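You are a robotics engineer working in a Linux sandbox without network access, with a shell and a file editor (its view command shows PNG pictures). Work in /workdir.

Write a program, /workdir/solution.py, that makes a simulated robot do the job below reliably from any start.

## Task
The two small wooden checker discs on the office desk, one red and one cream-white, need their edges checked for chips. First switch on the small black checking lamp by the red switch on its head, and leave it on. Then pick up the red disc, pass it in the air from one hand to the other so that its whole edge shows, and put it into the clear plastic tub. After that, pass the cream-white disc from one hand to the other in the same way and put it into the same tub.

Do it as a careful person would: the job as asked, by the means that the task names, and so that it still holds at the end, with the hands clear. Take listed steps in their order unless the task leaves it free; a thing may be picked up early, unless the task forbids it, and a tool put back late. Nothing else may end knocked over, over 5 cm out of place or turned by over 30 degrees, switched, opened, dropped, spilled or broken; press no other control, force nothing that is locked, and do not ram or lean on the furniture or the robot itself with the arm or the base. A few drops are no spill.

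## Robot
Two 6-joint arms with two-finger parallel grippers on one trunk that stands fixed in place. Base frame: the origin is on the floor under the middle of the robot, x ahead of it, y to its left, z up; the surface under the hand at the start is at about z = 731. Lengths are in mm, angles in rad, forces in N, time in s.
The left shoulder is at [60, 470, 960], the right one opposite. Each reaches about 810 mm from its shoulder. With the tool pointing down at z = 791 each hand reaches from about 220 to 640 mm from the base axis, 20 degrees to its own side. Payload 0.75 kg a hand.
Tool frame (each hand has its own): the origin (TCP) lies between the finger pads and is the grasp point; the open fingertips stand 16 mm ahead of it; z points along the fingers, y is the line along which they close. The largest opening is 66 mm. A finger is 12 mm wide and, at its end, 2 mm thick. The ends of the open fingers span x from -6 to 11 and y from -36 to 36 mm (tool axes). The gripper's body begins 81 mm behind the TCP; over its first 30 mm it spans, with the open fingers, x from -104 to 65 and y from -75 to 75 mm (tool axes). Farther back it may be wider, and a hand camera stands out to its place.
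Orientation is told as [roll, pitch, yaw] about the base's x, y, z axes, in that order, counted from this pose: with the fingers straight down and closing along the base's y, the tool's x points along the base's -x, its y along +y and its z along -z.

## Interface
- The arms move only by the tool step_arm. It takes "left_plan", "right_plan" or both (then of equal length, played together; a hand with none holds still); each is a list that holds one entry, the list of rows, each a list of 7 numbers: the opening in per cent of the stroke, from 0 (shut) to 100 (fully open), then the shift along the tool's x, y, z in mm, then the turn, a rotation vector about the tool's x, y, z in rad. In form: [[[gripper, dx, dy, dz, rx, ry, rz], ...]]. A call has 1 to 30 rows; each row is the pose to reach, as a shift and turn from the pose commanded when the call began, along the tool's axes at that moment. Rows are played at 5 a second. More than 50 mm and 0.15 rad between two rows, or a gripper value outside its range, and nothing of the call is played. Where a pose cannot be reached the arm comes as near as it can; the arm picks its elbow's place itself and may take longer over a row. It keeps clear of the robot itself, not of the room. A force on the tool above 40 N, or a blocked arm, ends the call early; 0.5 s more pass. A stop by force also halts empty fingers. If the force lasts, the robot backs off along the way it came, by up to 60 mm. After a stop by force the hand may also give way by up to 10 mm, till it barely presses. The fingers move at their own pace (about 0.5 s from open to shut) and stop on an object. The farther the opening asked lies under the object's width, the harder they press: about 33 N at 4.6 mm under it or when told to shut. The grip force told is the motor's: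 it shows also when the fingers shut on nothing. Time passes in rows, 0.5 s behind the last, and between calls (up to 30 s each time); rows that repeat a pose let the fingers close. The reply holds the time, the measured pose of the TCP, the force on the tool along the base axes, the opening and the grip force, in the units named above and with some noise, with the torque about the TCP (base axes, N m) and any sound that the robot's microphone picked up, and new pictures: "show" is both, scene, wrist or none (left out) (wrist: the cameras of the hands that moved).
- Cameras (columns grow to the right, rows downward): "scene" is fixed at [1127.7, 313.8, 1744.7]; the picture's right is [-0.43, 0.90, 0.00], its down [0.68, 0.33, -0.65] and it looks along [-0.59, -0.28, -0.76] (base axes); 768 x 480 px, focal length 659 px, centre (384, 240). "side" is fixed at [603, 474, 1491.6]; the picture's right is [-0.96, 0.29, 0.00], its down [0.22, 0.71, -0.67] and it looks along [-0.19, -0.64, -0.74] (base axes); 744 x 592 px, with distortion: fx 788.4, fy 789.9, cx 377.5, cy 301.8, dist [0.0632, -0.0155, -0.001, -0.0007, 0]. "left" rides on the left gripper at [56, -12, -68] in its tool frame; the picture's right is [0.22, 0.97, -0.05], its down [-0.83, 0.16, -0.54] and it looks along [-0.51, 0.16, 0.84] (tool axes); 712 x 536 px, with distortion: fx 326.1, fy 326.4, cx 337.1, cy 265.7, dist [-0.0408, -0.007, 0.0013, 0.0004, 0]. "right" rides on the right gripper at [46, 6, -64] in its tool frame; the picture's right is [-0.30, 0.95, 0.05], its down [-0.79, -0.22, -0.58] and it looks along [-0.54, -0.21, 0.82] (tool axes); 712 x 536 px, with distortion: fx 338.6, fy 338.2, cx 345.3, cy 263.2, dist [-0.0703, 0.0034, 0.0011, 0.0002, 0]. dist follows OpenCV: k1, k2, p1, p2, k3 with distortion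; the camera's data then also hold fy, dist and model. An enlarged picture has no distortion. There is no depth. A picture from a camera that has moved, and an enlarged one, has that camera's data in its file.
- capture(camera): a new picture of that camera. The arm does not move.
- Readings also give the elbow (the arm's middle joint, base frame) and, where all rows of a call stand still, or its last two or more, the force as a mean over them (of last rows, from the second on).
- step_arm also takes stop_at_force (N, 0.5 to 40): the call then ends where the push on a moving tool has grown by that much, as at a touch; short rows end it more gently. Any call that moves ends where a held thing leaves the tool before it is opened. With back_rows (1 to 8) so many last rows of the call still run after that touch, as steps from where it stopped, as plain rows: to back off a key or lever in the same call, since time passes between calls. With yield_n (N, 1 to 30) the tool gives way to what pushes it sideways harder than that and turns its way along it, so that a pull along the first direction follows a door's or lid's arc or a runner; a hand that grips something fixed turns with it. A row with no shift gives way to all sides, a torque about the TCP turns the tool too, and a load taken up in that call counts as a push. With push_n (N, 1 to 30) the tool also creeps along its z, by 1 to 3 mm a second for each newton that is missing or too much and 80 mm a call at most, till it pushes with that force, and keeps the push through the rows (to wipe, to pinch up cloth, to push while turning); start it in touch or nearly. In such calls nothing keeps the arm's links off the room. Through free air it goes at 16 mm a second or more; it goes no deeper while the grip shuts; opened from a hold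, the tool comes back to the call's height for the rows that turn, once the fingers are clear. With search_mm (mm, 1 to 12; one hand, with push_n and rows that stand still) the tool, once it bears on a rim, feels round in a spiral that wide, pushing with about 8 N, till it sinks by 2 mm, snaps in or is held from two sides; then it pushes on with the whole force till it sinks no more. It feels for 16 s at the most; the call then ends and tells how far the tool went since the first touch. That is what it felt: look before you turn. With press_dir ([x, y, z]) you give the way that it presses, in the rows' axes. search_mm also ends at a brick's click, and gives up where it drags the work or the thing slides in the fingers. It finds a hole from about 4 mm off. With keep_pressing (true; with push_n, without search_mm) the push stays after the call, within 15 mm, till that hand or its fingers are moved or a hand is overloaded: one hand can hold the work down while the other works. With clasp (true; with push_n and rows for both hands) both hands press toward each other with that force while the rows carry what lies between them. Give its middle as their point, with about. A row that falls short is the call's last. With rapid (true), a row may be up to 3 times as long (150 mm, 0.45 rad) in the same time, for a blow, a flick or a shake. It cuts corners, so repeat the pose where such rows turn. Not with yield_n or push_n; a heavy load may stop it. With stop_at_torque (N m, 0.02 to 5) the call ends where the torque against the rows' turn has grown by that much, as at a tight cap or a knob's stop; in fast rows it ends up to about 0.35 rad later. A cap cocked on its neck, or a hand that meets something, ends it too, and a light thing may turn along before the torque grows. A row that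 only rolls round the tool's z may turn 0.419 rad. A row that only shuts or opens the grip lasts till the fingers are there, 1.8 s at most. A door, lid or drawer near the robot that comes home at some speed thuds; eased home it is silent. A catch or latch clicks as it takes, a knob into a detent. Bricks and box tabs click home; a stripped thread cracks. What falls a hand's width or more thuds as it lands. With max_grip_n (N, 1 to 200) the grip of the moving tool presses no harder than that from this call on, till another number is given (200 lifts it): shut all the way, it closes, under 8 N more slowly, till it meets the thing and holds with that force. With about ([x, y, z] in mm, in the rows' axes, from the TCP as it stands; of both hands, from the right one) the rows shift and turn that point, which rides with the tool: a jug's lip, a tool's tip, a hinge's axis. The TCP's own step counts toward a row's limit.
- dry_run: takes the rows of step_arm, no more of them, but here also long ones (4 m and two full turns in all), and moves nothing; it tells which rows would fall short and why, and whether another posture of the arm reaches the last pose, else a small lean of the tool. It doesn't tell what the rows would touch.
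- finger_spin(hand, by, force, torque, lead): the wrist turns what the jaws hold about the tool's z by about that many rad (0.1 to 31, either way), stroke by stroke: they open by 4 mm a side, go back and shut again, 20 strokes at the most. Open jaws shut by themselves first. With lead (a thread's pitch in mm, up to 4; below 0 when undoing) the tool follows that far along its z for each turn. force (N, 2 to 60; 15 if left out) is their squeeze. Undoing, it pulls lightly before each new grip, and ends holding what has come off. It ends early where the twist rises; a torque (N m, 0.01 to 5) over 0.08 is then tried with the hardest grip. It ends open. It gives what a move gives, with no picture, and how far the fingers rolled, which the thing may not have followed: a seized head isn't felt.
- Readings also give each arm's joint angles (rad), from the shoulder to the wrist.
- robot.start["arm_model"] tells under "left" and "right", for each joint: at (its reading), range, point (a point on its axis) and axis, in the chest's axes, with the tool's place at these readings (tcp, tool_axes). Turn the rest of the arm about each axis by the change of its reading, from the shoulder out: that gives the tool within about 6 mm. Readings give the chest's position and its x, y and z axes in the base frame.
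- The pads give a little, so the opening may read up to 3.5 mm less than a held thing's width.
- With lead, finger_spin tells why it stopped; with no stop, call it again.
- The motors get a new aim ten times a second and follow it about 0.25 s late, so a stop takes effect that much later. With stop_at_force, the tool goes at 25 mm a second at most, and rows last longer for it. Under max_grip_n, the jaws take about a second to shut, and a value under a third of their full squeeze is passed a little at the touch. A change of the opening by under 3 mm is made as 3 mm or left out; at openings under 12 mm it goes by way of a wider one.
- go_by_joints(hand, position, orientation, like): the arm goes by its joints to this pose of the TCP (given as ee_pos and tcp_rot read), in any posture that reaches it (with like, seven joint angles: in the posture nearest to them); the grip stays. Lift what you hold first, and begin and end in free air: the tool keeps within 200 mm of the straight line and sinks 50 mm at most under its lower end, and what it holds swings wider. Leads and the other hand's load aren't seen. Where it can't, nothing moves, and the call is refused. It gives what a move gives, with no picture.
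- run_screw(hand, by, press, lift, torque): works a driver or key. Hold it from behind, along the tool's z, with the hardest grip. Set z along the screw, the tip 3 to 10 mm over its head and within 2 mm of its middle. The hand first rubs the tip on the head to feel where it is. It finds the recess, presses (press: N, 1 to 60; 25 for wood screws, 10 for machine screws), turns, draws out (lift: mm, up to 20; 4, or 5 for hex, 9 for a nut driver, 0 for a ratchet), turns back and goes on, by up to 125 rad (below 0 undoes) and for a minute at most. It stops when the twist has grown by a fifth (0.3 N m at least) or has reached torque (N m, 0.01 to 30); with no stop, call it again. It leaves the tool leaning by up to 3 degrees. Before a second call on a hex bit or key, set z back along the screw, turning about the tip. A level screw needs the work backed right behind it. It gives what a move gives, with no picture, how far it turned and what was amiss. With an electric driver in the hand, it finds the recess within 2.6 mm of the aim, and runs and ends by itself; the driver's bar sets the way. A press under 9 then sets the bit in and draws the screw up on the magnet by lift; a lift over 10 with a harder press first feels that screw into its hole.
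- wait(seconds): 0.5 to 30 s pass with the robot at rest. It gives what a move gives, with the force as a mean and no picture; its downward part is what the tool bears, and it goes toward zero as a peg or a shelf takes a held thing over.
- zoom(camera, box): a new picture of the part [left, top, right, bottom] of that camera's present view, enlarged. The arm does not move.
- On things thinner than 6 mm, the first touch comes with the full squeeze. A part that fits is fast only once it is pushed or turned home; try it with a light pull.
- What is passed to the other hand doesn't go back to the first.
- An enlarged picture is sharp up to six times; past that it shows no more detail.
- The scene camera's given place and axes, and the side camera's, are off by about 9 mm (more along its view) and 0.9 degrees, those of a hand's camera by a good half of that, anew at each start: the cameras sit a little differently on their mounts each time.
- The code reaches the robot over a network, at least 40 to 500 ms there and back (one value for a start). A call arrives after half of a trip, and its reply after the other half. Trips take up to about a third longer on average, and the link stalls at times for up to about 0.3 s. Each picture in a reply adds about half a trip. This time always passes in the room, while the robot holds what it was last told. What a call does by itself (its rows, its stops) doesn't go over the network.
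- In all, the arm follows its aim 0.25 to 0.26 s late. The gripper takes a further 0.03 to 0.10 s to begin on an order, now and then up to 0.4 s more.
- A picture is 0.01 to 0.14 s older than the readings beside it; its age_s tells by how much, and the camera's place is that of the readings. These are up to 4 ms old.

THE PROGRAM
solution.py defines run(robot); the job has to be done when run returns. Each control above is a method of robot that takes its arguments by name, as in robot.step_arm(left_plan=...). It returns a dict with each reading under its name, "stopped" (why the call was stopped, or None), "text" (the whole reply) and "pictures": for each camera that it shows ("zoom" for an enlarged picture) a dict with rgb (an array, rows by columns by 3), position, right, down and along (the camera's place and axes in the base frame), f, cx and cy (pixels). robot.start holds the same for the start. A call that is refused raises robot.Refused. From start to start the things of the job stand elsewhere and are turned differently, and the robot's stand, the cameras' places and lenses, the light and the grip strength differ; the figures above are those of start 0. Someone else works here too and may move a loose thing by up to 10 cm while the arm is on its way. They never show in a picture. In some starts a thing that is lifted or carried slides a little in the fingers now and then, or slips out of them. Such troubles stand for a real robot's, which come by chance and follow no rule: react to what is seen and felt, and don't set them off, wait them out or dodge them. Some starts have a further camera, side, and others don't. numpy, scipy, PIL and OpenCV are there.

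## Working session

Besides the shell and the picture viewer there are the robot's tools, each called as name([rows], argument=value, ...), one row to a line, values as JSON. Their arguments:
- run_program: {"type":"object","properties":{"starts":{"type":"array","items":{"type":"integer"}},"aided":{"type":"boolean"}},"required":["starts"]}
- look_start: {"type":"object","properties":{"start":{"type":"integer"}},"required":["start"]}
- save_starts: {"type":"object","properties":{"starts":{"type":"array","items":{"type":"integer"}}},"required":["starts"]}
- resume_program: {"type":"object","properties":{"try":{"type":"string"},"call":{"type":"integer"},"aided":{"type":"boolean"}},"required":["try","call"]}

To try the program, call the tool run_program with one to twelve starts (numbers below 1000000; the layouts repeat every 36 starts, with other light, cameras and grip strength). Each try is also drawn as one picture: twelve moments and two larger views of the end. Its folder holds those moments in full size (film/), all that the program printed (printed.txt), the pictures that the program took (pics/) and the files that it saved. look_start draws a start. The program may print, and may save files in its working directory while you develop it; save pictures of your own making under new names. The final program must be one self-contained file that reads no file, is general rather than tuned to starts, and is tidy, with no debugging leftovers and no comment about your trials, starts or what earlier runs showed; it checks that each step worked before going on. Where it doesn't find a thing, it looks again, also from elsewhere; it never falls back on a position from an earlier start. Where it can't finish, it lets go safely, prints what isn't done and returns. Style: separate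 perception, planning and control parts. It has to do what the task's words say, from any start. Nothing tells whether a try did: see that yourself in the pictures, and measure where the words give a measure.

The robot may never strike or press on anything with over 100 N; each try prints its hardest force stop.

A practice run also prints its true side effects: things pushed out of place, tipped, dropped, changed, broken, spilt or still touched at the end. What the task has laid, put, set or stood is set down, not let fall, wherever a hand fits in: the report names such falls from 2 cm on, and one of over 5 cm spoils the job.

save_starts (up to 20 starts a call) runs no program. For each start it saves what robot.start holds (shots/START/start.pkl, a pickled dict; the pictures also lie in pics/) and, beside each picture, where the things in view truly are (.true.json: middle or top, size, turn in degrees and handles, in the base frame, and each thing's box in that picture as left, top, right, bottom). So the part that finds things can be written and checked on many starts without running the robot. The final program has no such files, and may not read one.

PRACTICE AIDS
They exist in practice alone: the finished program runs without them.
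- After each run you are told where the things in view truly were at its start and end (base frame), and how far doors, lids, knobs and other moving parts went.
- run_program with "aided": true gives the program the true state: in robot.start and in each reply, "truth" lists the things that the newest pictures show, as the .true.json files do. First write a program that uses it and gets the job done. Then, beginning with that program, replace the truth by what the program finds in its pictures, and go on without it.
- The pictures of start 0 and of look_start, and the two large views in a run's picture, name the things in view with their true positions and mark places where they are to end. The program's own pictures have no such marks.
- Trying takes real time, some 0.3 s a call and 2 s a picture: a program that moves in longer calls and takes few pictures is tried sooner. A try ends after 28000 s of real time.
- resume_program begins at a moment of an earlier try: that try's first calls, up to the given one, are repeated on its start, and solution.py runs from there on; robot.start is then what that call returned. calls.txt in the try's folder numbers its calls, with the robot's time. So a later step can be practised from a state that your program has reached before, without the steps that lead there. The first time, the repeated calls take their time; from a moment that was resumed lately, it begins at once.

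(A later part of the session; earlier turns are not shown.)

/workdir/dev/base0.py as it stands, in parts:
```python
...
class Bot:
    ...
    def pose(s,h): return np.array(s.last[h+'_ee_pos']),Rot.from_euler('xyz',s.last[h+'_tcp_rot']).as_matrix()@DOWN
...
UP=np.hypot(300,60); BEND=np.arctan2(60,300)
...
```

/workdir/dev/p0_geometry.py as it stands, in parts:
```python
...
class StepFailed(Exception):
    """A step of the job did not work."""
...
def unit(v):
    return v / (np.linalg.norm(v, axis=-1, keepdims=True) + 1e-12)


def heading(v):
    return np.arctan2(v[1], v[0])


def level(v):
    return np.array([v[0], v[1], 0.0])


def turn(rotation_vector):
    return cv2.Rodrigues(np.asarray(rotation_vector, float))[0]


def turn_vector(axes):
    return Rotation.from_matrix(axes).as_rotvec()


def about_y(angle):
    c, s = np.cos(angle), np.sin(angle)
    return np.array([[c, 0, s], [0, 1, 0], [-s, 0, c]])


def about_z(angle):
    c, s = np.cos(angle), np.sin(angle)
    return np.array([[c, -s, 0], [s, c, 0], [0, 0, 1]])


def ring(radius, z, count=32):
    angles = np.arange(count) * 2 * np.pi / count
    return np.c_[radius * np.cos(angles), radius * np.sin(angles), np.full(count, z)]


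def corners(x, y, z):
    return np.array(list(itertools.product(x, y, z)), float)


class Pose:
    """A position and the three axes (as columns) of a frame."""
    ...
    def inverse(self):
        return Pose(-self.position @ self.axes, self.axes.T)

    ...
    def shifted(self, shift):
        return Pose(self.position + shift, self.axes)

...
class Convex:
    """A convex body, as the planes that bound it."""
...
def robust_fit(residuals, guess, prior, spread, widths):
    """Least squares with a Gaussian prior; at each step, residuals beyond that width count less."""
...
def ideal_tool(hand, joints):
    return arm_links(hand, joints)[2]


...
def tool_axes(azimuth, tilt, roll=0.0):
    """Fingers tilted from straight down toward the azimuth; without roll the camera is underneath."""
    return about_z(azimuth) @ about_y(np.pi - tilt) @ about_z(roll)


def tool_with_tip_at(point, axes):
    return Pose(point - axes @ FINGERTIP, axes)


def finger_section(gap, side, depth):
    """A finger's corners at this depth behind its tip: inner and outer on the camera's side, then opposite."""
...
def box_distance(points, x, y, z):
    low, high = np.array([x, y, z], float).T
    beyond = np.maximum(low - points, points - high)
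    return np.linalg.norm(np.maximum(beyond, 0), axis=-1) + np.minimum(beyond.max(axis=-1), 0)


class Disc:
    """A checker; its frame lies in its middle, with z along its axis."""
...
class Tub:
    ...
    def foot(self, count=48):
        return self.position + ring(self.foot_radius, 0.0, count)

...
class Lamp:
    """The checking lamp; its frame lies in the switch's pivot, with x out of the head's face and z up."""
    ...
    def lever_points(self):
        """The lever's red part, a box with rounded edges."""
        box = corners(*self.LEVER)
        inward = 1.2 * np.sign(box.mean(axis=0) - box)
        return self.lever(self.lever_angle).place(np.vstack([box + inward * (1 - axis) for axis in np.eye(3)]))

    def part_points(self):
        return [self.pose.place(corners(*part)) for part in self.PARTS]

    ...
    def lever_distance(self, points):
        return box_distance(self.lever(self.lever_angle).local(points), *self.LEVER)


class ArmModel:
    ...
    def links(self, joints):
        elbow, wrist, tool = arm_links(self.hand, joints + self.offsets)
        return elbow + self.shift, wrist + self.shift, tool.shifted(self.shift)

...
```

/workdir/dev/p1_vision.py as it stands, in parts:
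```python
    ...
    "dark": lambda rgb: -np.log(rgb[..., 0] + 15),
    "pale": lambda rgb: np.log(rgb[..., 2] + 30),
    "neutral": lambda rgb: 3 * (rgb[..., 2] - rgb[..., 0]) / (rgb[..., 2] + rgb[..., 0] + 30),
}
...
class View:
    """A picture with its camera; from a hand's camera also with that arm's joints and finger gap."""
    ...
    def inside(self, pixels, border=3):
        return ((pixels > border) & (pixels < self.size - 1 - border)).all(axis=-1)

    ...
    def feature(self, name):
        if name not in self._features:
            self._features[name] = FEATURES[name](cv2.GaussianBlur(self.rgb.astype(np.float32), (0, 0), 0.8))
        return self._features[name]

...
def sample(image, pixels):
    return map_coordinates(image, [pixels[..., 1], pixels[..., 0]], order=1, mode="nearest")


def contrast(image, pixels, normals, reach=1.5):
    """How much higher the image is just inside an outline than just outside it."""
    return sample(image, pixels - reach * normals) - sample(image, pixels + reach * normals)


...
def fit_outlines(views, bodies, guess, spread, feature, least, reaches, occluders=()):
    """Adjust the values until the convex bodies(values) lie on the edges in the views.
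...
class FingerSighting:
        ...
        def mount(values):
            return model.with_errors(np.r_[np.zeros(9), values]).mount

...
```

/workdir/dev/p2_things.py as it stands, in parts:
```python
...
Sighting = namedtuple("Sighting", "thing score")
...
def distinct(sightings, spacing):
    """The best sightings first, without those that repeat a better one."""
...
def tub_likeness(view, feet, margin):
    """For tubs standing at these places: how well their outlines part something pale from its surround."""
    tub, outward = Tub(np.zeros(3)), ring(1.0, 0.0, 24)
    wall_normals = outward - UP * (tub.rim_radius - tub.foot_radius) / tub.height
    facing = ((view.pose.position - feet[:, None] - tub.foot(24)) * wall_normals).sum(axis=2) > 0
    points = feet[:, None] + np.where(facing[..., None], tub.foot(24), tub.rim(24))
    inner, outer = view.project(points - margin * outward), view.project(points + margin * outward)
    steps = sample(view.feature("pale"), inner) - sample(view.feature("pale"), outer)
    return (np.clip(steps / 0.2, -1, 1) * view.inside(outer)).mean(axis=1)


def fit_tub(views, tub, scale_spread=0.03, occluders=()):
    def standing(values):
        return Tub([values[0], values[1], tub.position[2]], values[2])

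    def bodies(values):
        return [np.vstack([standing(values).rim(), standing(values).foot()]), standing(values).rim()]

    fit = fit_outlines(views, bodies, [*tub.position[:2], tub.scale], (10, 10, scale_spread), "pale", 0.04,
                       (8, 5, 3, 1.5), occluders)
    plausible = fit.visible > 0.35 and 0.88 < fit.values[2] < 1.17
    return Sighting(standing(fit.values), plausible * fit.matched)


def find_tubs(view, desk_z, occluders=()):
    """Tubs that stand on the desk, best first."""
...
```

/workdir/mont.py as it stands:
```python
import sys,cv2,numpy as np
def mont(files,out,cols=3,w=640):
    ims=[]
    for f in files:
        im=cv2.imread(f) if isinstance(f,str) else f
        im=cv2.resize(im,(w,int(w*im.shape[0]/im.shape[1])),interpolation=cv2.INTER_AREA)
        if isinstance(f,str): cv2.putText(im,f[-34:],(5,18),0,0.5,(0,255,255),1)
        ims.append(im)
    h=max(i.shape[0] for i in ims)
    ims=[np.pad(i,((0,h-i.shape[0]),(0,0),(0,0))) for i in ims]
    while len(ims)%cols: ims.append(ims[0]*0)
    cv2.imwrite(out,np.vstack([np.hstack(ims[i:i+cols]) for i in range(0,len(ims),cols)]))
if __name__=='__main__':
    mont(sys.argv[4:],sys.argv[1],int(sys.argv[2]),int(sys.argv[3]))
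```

View /tmp/a.png

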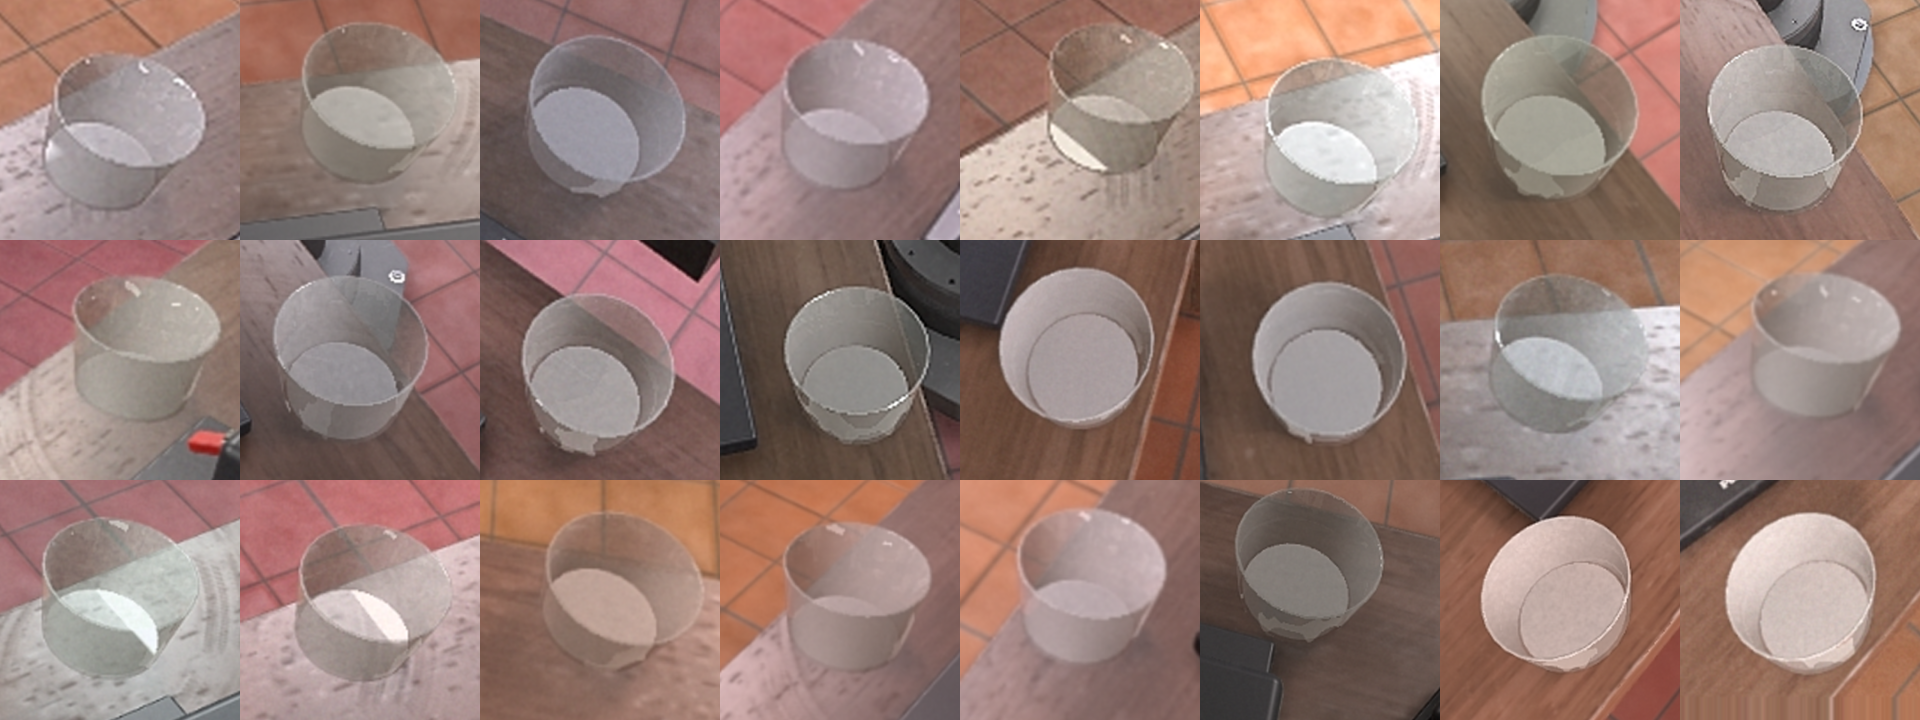

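```bash
cd /workdir && python3 - <<'EOF'
p='dev/p1_vision.py';s=open(p).read()
s=s.replace('''    "pale": lambda rgb: np.log(rgb[..., 2] + 30),
''','''    "milky": lambda rgb: np.stack([np.log(rgb[..., 2] + 30), 4 * np.log((rgb[..., 1] + 20) / (rgb[..., 0] + 20))]),
''')
s=s.replace('''    """How much higher the image is just inside an outline than just outside it."""
''','''    """How much higher the image is just inside an outline than just outside it; of several layers, the most."""
    if image.ndim == 3:
        return np.max([contrast(layer, pixels, normals, reach) for layer in image], axis=0)
''')
open(p,'w').write(s)
p='dev/p2_things.py';s=open(p).read()
s=s.replace('''    steps = sample(view.feature("pale"), inner) - sample(view.feature("pale"), outer)
    return (np.clip(steps / 0.2, -1, 1) * view.inside(outer)).mean(axis=1)''','''    steps = contrast(view.feature("milky"), (outer + inner) / 2, (outer - inner) / 2, 1.0)
    return (np.clip(steps / 0.25, -1, 1) * view.inside(outer) * (sample(view.rgb[..., 1], inner) > 55)).mean(axis=1)''')
s=s.replace('"pale", 0.04','"milky", 0.05').replace("something pale","something milky")
open(p,'w').write(s)
EOF
cat > dev/t6.py <<'EOF'
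exec(open('dev/lib.py').read())
t=time.time();A=[]
for i in range(40):
    s=pickle.load(open(f'shots/{i}/start.pkl','rb'));T=json.load(open(f'shots/{i}/pics/000_scene.true.json'))['things']
    tb=[x for x in T if 'tub' in x['name']][0]
    for c in('scene','side'):
        r=[(round(float(x.score),2),int(np.linalg.norm(level(x.thing.position-tb['centre'])))) for x in find_tubs(View(s['pictures'][c]),731)]
        g=max([a for a,b in r if b<55],default=0);f=max([a for a,b in r if b>=55],default=0);A.append((g,f))
        if g<f+.15 or g<.7:print(i,c,r[:3])
print(np.percentile(A,[5,50,95],axis=0).T,time.time()-t)
EOF
python3 dev/t6.py
```

```text
2 scene [(0.74, 13), (0.6, 183), (0.58, 263)]
4 scene [(0.52, 708), (0.52, 614)]
4 side [(0.63, 3)]
5 scene [(0.61, 6), (0.56, 947)]
7 scene [(0.65, 816), (0.65, 27), (0.61, 241)]
8 scene [(0.8, 5), (0.78, 561), (0.54, 394)]
8 side [(0.69, 6)]
9 side [(0.66, 643), (0.65, 218), (0.61, 4)]
12 scene [(0.62, 11)]
12 side [(0.53, 579), (0.52, 383), (0.52, 617)]
15 side [(0.67, 13)]
16 side [(0.69, 6)]
19 scene [(0.84, 24), (0.73, 369), (0.67, 94)]
20 scene [(0.75, 12), (0.62, 802), (0.54, 996)]
21 side [(0.82, 24), (0.75, 545), (0.51, 570)]
26 scene [(0.67, 14), (0.56, 180)]
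31 scene [(0.69, 9), (0.53, 322)]
32 scene [(0.68, 20), (0.51, 427)]
35 scene [(0.74, 20), (0.61, 488), (0.52, 764)]
36 side [(0.73, 8), (0.62, 631)]
37 scene [(0.67, 13)]
37 side [(0.76, 2), (0.62, 639), (0.52, 393)]
[[0.62 0.85 1.  ]
 [0.   0.55 0.71]] 15.302044868469238
```

```bash
cd /workdir && cat > dev/p3_planning.py <<'EOF'
# ======================================================================================
# Planning: free ways
# ======================================================================================

class Block:
    """A box along the base's axes."""

    def __init__(self, x, y, z):
        self.extent = (x, y, z)

    def distance(self, points):
        return box_distance(points, *self.extent)


class Spheres:
    def __init__(self, centres, radii):
        self.centres, self.radii = centres, radii

    def distance(self, points):
        return (cdist(points, self.centres) - self.radii).min(axis=1)


def everything_below(z):
    return Block((-3000, 3000), (-3000, 3000), (-3000, z))


TRUNK = Block((-250, 185), (-600, 600), (700, 835))


def finger_points(gap):
    sections = np.array([finger_section(gap, side, depth) for side in (1, -1) for depth in np.linspace(0, 95, 24)])
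    return np.vstack([sections.reshape(-1, 3), sections[:, 1::2].mean(axis=1)])


def hand_spheres(model, gap, load=None):
    """Spheres that cover a hand and the disc it holds, in the tool's frame."""
    parts = [(finger_points(gap), 0), ([model.mount.position], 16),
             (corners((-14, 14), np.linspace(-60, 60, 7), [-96]), 21),
             ([(-80, 0, -125), (-45, 0, -130)], 30), (corners([0], [0], (-130, -165, -200)), 36)]
    if load:
        parts.append((load.points(16), 0))
    return Spheres(np.vstack([centres for centres, _ in parts]),
                   np.concatenate([np.full(len(centres), radius) for centres, radius in parts]))


def bearing(hand, point):
    return heading(point - SHOULDER[hand])


def strain(joints):
    """A cost that grows as the joints near their limits, most of all for a stretched elbow."""
    room = np.minimum(joints - JOINT_MIN, JOINT_MAX - joints)
    return float(np.clip(1 - room / [0.2, 0.1, 0.5, 1.2, 0.2, 0.8], 0, 1) @ [1, 1, 3, 1, 1, 1])


class Workspace:
    """One arm among the obstacles it has to keep clear of."""

    MARGIN = 30.0

    def __init__(self, model, gap, obstacles, load=None):
        self.model, self.hand, self.obstacles = model, model.hand, obstacles
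        self.hand_spheres = hand_spheres(model, gap, load)

    def tip(self, joints):
        return self.model.tool(joints).place(FINGERTIP)

    def body(self, joints):
        elbow, wrist, tool = self.model.links(joints)
        return Spheres(np.vstack([tool.place(self.hand_spheres.centres), np.linspace(wrist, elbow, 7)]),
                       np.r_[self.hand_spheres.radii, np.full(7, 40)])

    def clearance(self, joints):
        body = self.body(joints)
        return min((obstacle.distance(body.centres) - body.radii).min() for obstacle in self.obstacles)

    def with_tip_at(self, joints, point):
        """The posture with the same wrist joints that has the fingertips there, or as near as it can."""
        joints = joints.copy()
        for _ in range(12):
            tip = self.tip(joints)
            if np.linalg.norm(point - tip) < 0.1:
                break
            slopes = np.array([self.tip(joints + 1e-4 * step) - tip for step in np.eye(6)[:3]]) * 1e4
            change = np.linalg.solve(slopes @ slopes.T + 30 * np.eye(3), slopes @ (point - tip))
            joints[:3] += change / max(1, np.abs(change).max() / 0.3)
            joints[2] = max(joints[2], JOINT_MIN[2] - 0.05)
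        return joints

    def line(self, start, goal):
        """Postures that lead the fingertips straight from one posture to another; None if that can't be done."""
        first, last = self.tip(start), self.tip(goal)
        count = 2 + int(max(np.linalg.norm(last - first) / 15, np.abs(goal - start).max() / 0.12))
        points = np.linspace(first, last, count)
        path = np.array([self.with_tip_at(*step) for step in zip(np.linspace(start, goal, count), points)])
        on_line = all(np.linalg.norm(self.tip(joints) - point) < 3 for joints, point in zip(path, points))
        return list(path) if on_line and (path > JOINT_MIN - 0.06).all() and (path < JOINT_MAX + 0.03).all() else None

    def route(self, start, goal, lowest=0.0):
        """A free path between two postures that travels no lower than the given height."""
        ends = (self.tip(start), self.tip(goal))
        base = max(lowest, min(end[2] for end in ends))
        best, best_lack = None, self.MARGIN - 5
        for rise, draw_in in itertools.product((0, 35, 70, 130, 200, 270), (0, 50, 130, 250)):
            stops = [self.with_tip_at(joints, self._above(end, base + rise, draw_in))
                     for joints, end in zip((start, goal), ends)]
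            legs = [self.line(*leg) for leg in zip([start, *stops], [*stops, goal])]
            if all(legs):
                path = [start] + [joints for leg in legs for joints in leg[1:]]
                lack = self._lack_of_room(path)
                if lack <= 0:
                    return path
                if lack < best_lack - 2:
                    best, best_lack = path, lack
        if best is None:
            raise StepFailed(f"no free way for the {self.hand} hand")
        return best

    def _above(self, point, height, draw_in):
        outward = level(point - SHOULDER[self.hand])
        draw_in = np.clip(np.linalg.norm(outward) - 280, 0, draw_in)
        return point - draw_in * unit(outward) + UP * max(0, height - point[2])

    def _lack_of_room(self, path):
        """By how much the path falls short of the margin, which near its ends is only what those have."""
        room = np.array([self.clearance(joints) for joints in path])
        gone = np.r_[0, np.linalg.norm(np.diff([self.tip(joints) for joints in path], axis=0), axis=1).cumsum()]
        if room.min() < min(room[0] - 2, room[-1] - 2, 5):
            return np.inf
        wanted = np.minimum(self.MARGIN, np.minimum(room[0] + 0.15 * gone, room[-1] + 0.15 * (gone[-1] - gone)) - 3)
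        return (wanted - room).max()


# ======================================================================================
# Planning: postures for each step
# ======================================================================================

def cheapest(options):
    """The plan of the cheapest (cost, plan) pair; None if there is none."""
    return min(options, key=lambda option: option[0], default=(0, None))[1]


def crowding(room, wanted):
    """A cost for having less room than wanted."""
    return 10 * max(0.0, 1 - room / wanted) ** 2


def chain(model, tools, near=np.zeros(6)):
    """Postures for these tool poses, each close to the one before; None if there are none such."""
    postures = []
    for tool in tools:
        near = model.joints(tool, near)
        if near is None or (postures and np.abs(near - postures[-1]).max() > 1.2):
            return None
        postures.append(near)
    return postures


def parked_posture(model):
    inward = -0.45 * np.sign(SHOULDER[model.hand][1])
    tip = SHOULDER[model.hand] + about_z(inward) @ [200, 0, 60]
    return model.joints(tool_with_tip_at(tip, tool_axes(inward, 0.3)))


Viewpoint = namedtuple("Viewpoint", "back side height roll aim", defaults=(0.0, 0.3))


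def viewing_posture(space, target, viewpoint):
    """A posture in which the hand's camera sees the target past the fingers, close to the wished viewpoint.

    That tells how far the camera stands back toward the shoulder, aside and above, how it is rolled about
    its line of sight, and the angle between that line and the fingers.
    """
    radial = about_z(bearing(space.hand, target))
    for higher, farther in itertools.product((0, 50, 100, 150), (0, 30, -60, *range(60, 600, 40))):
        eye = target + radial @ [-viewpoint.back - farther, viewpoint.side, viewpoint.height + higher]
        sight = unit(target - eye)
        under = unit(np.cross(radial[:, 1], sight))
        axes = np.c_[under, np.cross(sight, under), sight] @ about_z(viewpoint.roll) @ about_y(viewpoint.aim)
        joints = space.model.joints(Pose(eye - axes @ space.model.mount.position, axes))
        if joints is not None and strain(joints) < 2 and space.clearance(joints) > space.MARGIN:
            return joints
    return None


Flip = namedtuple("Flip", "hand axes postures")


def flip_tools(lamp, axes):
    """Tool poses to flip the lever with shut fingers: standing off, under the lever, and having raised it."""
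    fingers = finger_points(0.0)
    tool = tool_with_tip_at(lamp.lever(Lamp.OFF).place([24, 0, -3.5]) + 6 * unit(level(axes[:, 2])), axes)

    def beneath(angle, room):
        lever = Lamp(lamp.position, lamp.facing, angle)
        rises = np.arange(-30, 45, 0.5)
        return tool.shifted(UP * next((rise for rise in rises
                                       if lever.lever_distance(tool.place(fingers) + UP * rise).min() < room), 0))

    under = beneath(Lamp.OFF, 7.0)
    return [under.shifted(-55 * axes[:, 2]), under, beneath(Lamp.ON, 0.5)]


def plan_flip(spaces, lamp):
    """Which hand flips the lever, and from which side."""
    options = []
    for swing, tilt in itertools.product(np.radians(np.arange(-75, 76, 15)), np.radians([95, 85, 75, 65])):
        axes = tool_axes(lamp.facing + np.pi + swing, tilt)
        tools = flip_tools(lamp, axes)
        for space in spaces:
            postures = chain(space.model, tools)
            if postures:
                room = min(space.clearance(joints) for joints in postures)
                cost = strain(postures[1]) + crowding(room, 14) + abs(swing) + 4 * abs(tilt - np.radians(92))
                if room > 5:
                    options.append((cost, Flip(space.hand, axes, postures)))
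    return cheapest(options)


Grasp = namedtuple("Grasp", "axes postures")


def grasp_gap(disc):
    return 2 * disc.radius + 18


def grasp_tools(disc, axes, tip_height=0.5):
    """Tool poses over and round a lying disc; the fingertips' lowest corners end at this height over its foot."""
    rise = tip_height + TIP_HALF_WIDTH * abs(axes[2, 0]) - Disc.THICKNESS / 2
    tool = tool_with_tip_at(disc.position + rise * UP + 4 * level(axes[:, 2]), axes)
    return [tool.shifted(-40 * axes[:, 2]), tool]


def plan_grasp(space, disc, near):
    """How to take a lying disc by its edge; None if the hand can't."""
    options = []
    for swing, tilt in itertools.product(np.radians(np.arange(-120, 121, 15)), np.radians(np.arange(10, 46, 5))):
        axes = tool_axes(bearing(space.hand, disc.position) + swing, tilt)
        postures = chain(space.model, grasp_tools(disc, axes))
        if postures:
            room = min(space.clearance(joints) for joints in postures)
            cost = (strain(postures[1]) + crowding(room, 20) + abs(swing) + 4 * abs(tilt - np.radians(30))
                    + 0.2 * np.abs(postures[0] - near).sum())
            if room > 2:
                options.append((cost, Grasp(axes, postures)))
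    return cheapest(options)


def plan_slide(space, disc, toward):
    """Postures that shove a disc with one open finger toward a point: over it, round it, shoved, and off it."""
    shoulder, azimuth = SHOULDER[space.hand], bearing(space.hand, disc.position)
    angle = np.sign(bearing(space.hand, toward) - azimuth) / np.linalg.norm(level(disc.position - shoulder))
    options = []
    for tilt, length, slant in itertools.product(np.radians(np.arange(10, 61, 10)), (75, 45), (0, 0.4, -0.4, 0.8, -0.8)):
        axes = tool_axes(azimuth + slant, tilt)
        shift = about_z(slant) @ (about_z(angle * length) - np.eye(3)) @ (disc.position - shoulder)
        shoved = grasp_tools(disc.at(disc.pose.shifted(shift)), about_z(angle * length) @ axes, 2.0)
        postures = chain(space.model, grasp_tools(disc, axes, 2.0) + shoved[::-1])
        if postures:
            room = min(space.clearance(joints) for joints in [*postures, *np.linspace(*postures[1:3], 6)])
            cost = strain(postures[1]) + crowding(room, 20) + abs(tilt - 0.4) + 2 * abs(slant) - length / 50
            if room > 2:
                options.append((cost, Grasp(axes, postures)))
    return cheapest(options)


Handover = namedtuple("Handover", "giving taking side")


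def pinch_tools(giving_tool, load, side, standoffs):
    """Poses, this far back, from which the other hand pinches the faces of the disc that this tool holds."""
    normal = load.pose.axes[:, 2]
    inward = unit(np.cross(normal, [0, 1, 0]))
    axes = np.c_[np.cross(side * normal, inward), side * normal, inward]
    return [giving_tool @ tool_with_tip_at(load.position - (1 + back) * inward, axes) for back in standoffs]


def plan_handover(giver, taker, load, above):
    """Where and how the hands meet, as near as can be to the given point."""
    across = heading(SHOULDER[taker.hand] - SHOULDER[giver.hand])
    places = corners(np.arange(300, 601, 30), np.arange(-270, 271, 30), [above[2]])
    options = []
    for place in sorted(places, key=lambda p: np.linalg.norm(p - above)):
        detour = np.linalg.norm(place - above) / 40
        if options and detour > min(cost for cost, _ in options):
            break
        for swing, tilt, side in itertools.product((0, 0.3, -0.3, 0.6, -0.6), np.radians([45, 60, 75]), (1, -1)):
            axes = tool_axes(across + swing, tilt)
            tool = Pose(place - axes @ load.position, axes)
            giving, taking = giver.model.joints(tool), chain(taker.model, pinch_tools(tool, load, side, (75, 0)))
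            if giving is not None and taking:
                room = min(giver.clearance(giving), *(taker.clearance(joints) for joints in taking))
                cost = detour + strain(giving) + strain(taking[1]) + crowding(room, 40) + abs(tilt - np.radians(60))
                if room > 15:
                    options.append((cost + 0.5 * abs(swing), Handover(giving, taking[0], side)))
    return cheapest(options)


Release = namedtuple("Release", "axes postures")


def release_gap(load):
    """An opening a little wider than the disc is between the fingers."""
    return np.ptp(load.points()[:, 1]) + 9


def way_into_tub(spheres, tub, load, axes, offset):
    """Tool poses over and in the tub that set the disc down at this offset, and how far it then still drops."""
    centres = spheres.centres @ axes.T
    underside = (load.points() @ axes.T)[:, 2].min()
    resting = level(tub.position + offset - axes @ load.position) + UP * (tub.floor_z - underside)

    def clear(position):
        return (tub.distance(centres + position) - spheres.radii).min() > 4

    for drop in (2, 5, 8, 12, 17, 23, 30):
        inside = resting + drop * UP
        if clear(inside):
            for lean in (0.0, 0.5, 1.0):
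                out = (UP + lean * level(axes[:, 2]) / axes[2, 2]) * (tub.height + 16 - drop)
                if all(clear(inside + share * out) for share in np.linspace(0.1, 1, 7)):
                    yield [Pose(inside + share * out, axes) for share in (1, 0.5, 0)], drop
            return


def plan_release(space, tub, load, near, choices=None):
    """How to set the held disc down in the tub, with one of the given tool axes if any; None if the hand can't."""
    azimuth = bearing(space.hand, tub.position)
    if choices is None:
        choices = [tool_axes(azimuth + swing, tilt, roll) for swing in (0, 0.35, -0.35)
                   for tilt in np.radians([10, 20, 28, 34, 38, 42, 46, 52, 60])
                   for roll in np.radians(np.arange(-135, 136, 45))]
    offsets = np.vstack([[0, 0, 0], ring(10, 0, 4), ring(19, 0, 8), ring(24, 0, 8)]) @ about_z(azimuth).T
    options = []
    for axes, offset in itertools.product(choices, offsets):
        if space.model.joints(Pose(tub.position + offset + 60 * UP - axes @ load.position, axes)) is None:
            continue
        upright = abs((axes @ load.pose.axes)[2, 2]) < 0.3
        for tools, drop in way_into_tub(space.hand_spheres, tub, load, axes, offset):
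            postures = chain(space.model, tools)
            if postures:
                room = min(space.clearance(joints) for joints in postures)
                cost = (drop / 4 + 0.5 * max(map(strain, postures)) + 0.5 * crowding(room, 12) + upright
                        + 0.1 * np.abs(postures[0] - near).sum())
                if room > 2:
                    options.append((cost, Release(axes, postures)))
    return cheapest(options)


EOF
cat > dev/p4_control.py <<'EOF'
# ======================================================================================
# Control
# ======================================================================================

def read_tool(reply, hand):
    axes = Rotation.from_euler("xyz", reply[f"{hand}_tcp_rot"]).as_matrix() @ POINTING_DOWN
    return Pose(reply[f"{hand}_ee_pos"], axes)


def read_joints(reply, hand):
    """The six joints' readings, refined by the tool's pose, which is told more finely."""
    tool, coarse = read_tool(reply, hand), np.delete(reply[f"{hand}_joint angles"], 2)

    def misfit(joints):
        error = tool.inverse() @ ideal_tool(hand, joints)
        return np.r_[error.position / 0.03, turn_vector(error.axes) / 0.0005]

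    return robust_fit(misfit, coarse, coarse, np.full(6, 0.01), (1e6, 1e6))


def friction_band(joints):
    """Middle and half width of the range in which a joint's command may lead it without moving it."""
    upper_reach = (about_y(joints[1]) @ UPPER_ARM)[0]
    load = (25 * upper_reach + 13.4 * FOREARM * np.sin(joints[1] + joints[2])) / 1000
    middle = np.array([0, -4.15 - 2.7 * load, -4.25, 0, 0, 0])
    half_width = np.array([2.2, 8.85 + 1.3 * abs(load), 7.25, 2.5, 2.7, 2.0])
    return middle / 1000, half_width / 1000


class Arm:
    """Drives one arm by joint postures, making up for the sag and the friction of its joints."""

    FAST, STEADY, GENTLE = 34.0, 18.0, 7.0
    LEVERAGE = np.array([600, 600, 450, 150, 200, 60])

    def __init__(self, robot, hand, calibration):
        self.robot, self.hand, self.calibration = robot, hand, calibration
        self._read(robot.start)
        self.commanded, self.opening = self.joints, self.gap
        self.load = None

    @property
    def model(self):
        return self.calibration.models[self.hand]

    @property
    def tool(self):
        return self.model.tool(self.joints)

    def miss(self, goal):
        """How far the fingertips are from where this posture has them."""
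        tips = corners([FINGERTIP[0]], (-20, 20), [FINGERTIP[2]])
        return np.linalg.norm(self.tool.place(tips) - self.model.tool(goal).place(tips), axis=1).max()

    def follow(self, path, pace):
        """Move through the postures, by at most pace mm in a row, with a soft start and end."""
        path = np.array([self.joints, *path])
        gone = np.r_[0, np.cumsum([self._stride(a, b) + 1e-6 for a, b in zip(path, path[1:])])]
        count = int(gone[-1] / pace) + 3
        speeds = np.minimum(np.minimum(np.arange(1, count + 1), np.arange(count, 0, -1)), 3)
        marks = gone[-1] * speeds.cumsum() / speeds.sum()
        commands, lead, previous = [], self.commanded - self.joints, self.joints
        for joints in np.transpose([np.interp(marks, gone, column) for column in path.T]):
            middle, half_width = friction_band(joints)
            moving = np.abs(joints - previous) * self.LEVERAGE > 0.3
            lead = np.where(moving, middle + 0.9 * np.sign(joints - previous) * half_width, lead)
            previous = np.where(moving, joints, previous)
            commands.append(joints + lead)
        self._play(commands + commands[-1:])

    def settle(self, goal, tolerance=0.8, push=0.008, tries=5):
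        """Correct the command until the arm is at the goal; push bounds how hard it bears on what stops it."""
        for _ in range(tries):
            if self.miss(goal) < tolerance:
                break
            error, lead = goal - self.joints, self.commanded - self.joints
            middle, half_width = friction_band(goal)
            needed = middle + 0.8 * np.sign(error) * half_width
            lead = np.where((error * (lead - needed) > 0) | (np.arange(6) > 2), lead, needed)
            bound = half_width + push * np.array([1, 1, 1, 2, 2, 2])
            lead = np.clip(lead, middle - bound, middle + bound)
            self._play([np.where(np.abs(error) * self.LEVERAGE > tolerance / 3, goal + lead, self.commanded)] * 2)
        return self.miss(goal)

    def set_opening(self, gap):
        self.opening = float(np.clip(gap, 0, FULL_GAP))
        self._play([self.commanded] * 4)

    def view(self):
        reply = self._play([self.commanded], show="wrist")
        return self.calibration.place(View(reply["pictures"][self.hand], self.hand, self.joints, self.gap))

    def update(self):
        self._play([self.commanded])

    def _stride(self, first, second):
        """The tool's way between two postures; a turn counts as the shift that takes as long."""
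        step = ideal_tool(self.hand, first).inverse() @ ideal_tool(self.hand, second)
        return max(np.linalg.norm(step.position), 310 * np.linalg.norm(turn_vector(step.axes)),
                   200 * np.abs(second - first).max())

    def _play(self, commands, **options):
        steps = [self.commanded]
        for command in commands:
            steps += list(np.linspace(steps[-1], command, int(self._stride(steps[-1], command) / 43) + 2)[1:])
        for first in range(1, len(steps), 30):
            batch = steps[first:first + 30]
            origin = ideal_tool(self.hand, self.commanded).inverse()
            moves = [origin @ ideal_tool(self.hand, joints) for joints in batch]
            rows = [np.r_[100 * self.opening / FULL_GAP, move.position, turn_vector(move.axes)].tolist()
                    for move in moves]
            try:
                reply = self.robot.step_arm(**{f"{self.hand}_plan": [rows]}, **options)
            except self.robot.Refused as refusal:
                raise StepFailed(f"the {self.hand} arm refused a move: {refusal}") from refusal
            self._read(reply)
            self.commanded = batch[-1]
            if reply["stopped"]:
                self.commanded = self.joints
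                raise StepFailed(f"the {self.hand} arm stopped: {reply['stopped']}")
        return reply

    def _read(self, reply):
        self.joints = read_joints(reply, self.hand)
        self.gap = min(reply[f"{self.hand}_finger_gap"], FULL_GAP)


EOF
cat >> dev/p2_things.py <<'EOF'
def fit_lamp(views, lamp):
    """Fit the lamp's facing to its outline, then its place and the lever's angle to the lever's outline."""
    x, y, z = lamp.position
    facing = fit_outlines(views, lambda values: Lamp([*values[:2], z], values[2]).part_points(),
                          [x, y, lamp.facing], (3, 3, 0.05), "neutral", 0.1, (12, 8, 4)).values[2]
    fits = [fit_outlines(views, lambda values: [Lamp(values[:3], facing, values[3]).lever_points()],
                         [x, y, z, angle], (5, 5, 2, 0.03), "red", 0.12, (6, 3, 1.5),
                         [Convex(lamp.pose.place(corners(*Lamp.HEAD) - [3, 0, 0]))])
            for angle in (Lamp.OFF, Lamp.ON)]
    best = max(fits, key=lambda fit: fit.matched - abs(fit.values[2] - z) / 20)
    return Sighting(Lamp(best.values[:3], facing, best.values[3]), best.matched)


def fit_held_disc(views, tool, load, occluders):
    """Fit how a disc sits between this tool's fingers, where it can slide along the pads and swivel on them."""
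    def held(values):
        return load.at(Pose(load.position + values[:3], turn(values[3:]) @ load.pose.axes))

    fits = [fit_outlines(views, lambda values: [tool.place(held(values).points())], [0, 0, 0, 0, swivel, 0],
                         (4, 1, 4, 0.04, 0.25, 0.04), load.colour, 0.1, (7, 4, 2, 1), occluders)
            for swivel in (0, 0.45, -0.45)]
    best = max(fits, key=lambda fit: fit.matched - 0.1 * abs(fit.values[4]))
    return Sighting(held(best.values), best.matched * (best.visible > 0.2))


def agreed(sightings, spacing):
    """Merge sightings of the same thing from several views; their scores add up."""
    def total(best):
        return sum(s.score for s in sightings if np.linalg.norm(s.thing.position - best.thing.position) <= spacing)

    return distinct([Sighting(best.thing, total(best)) for best in distinct(sightings, spacing)], spacing)


EOF
```

```text
(no output)
```

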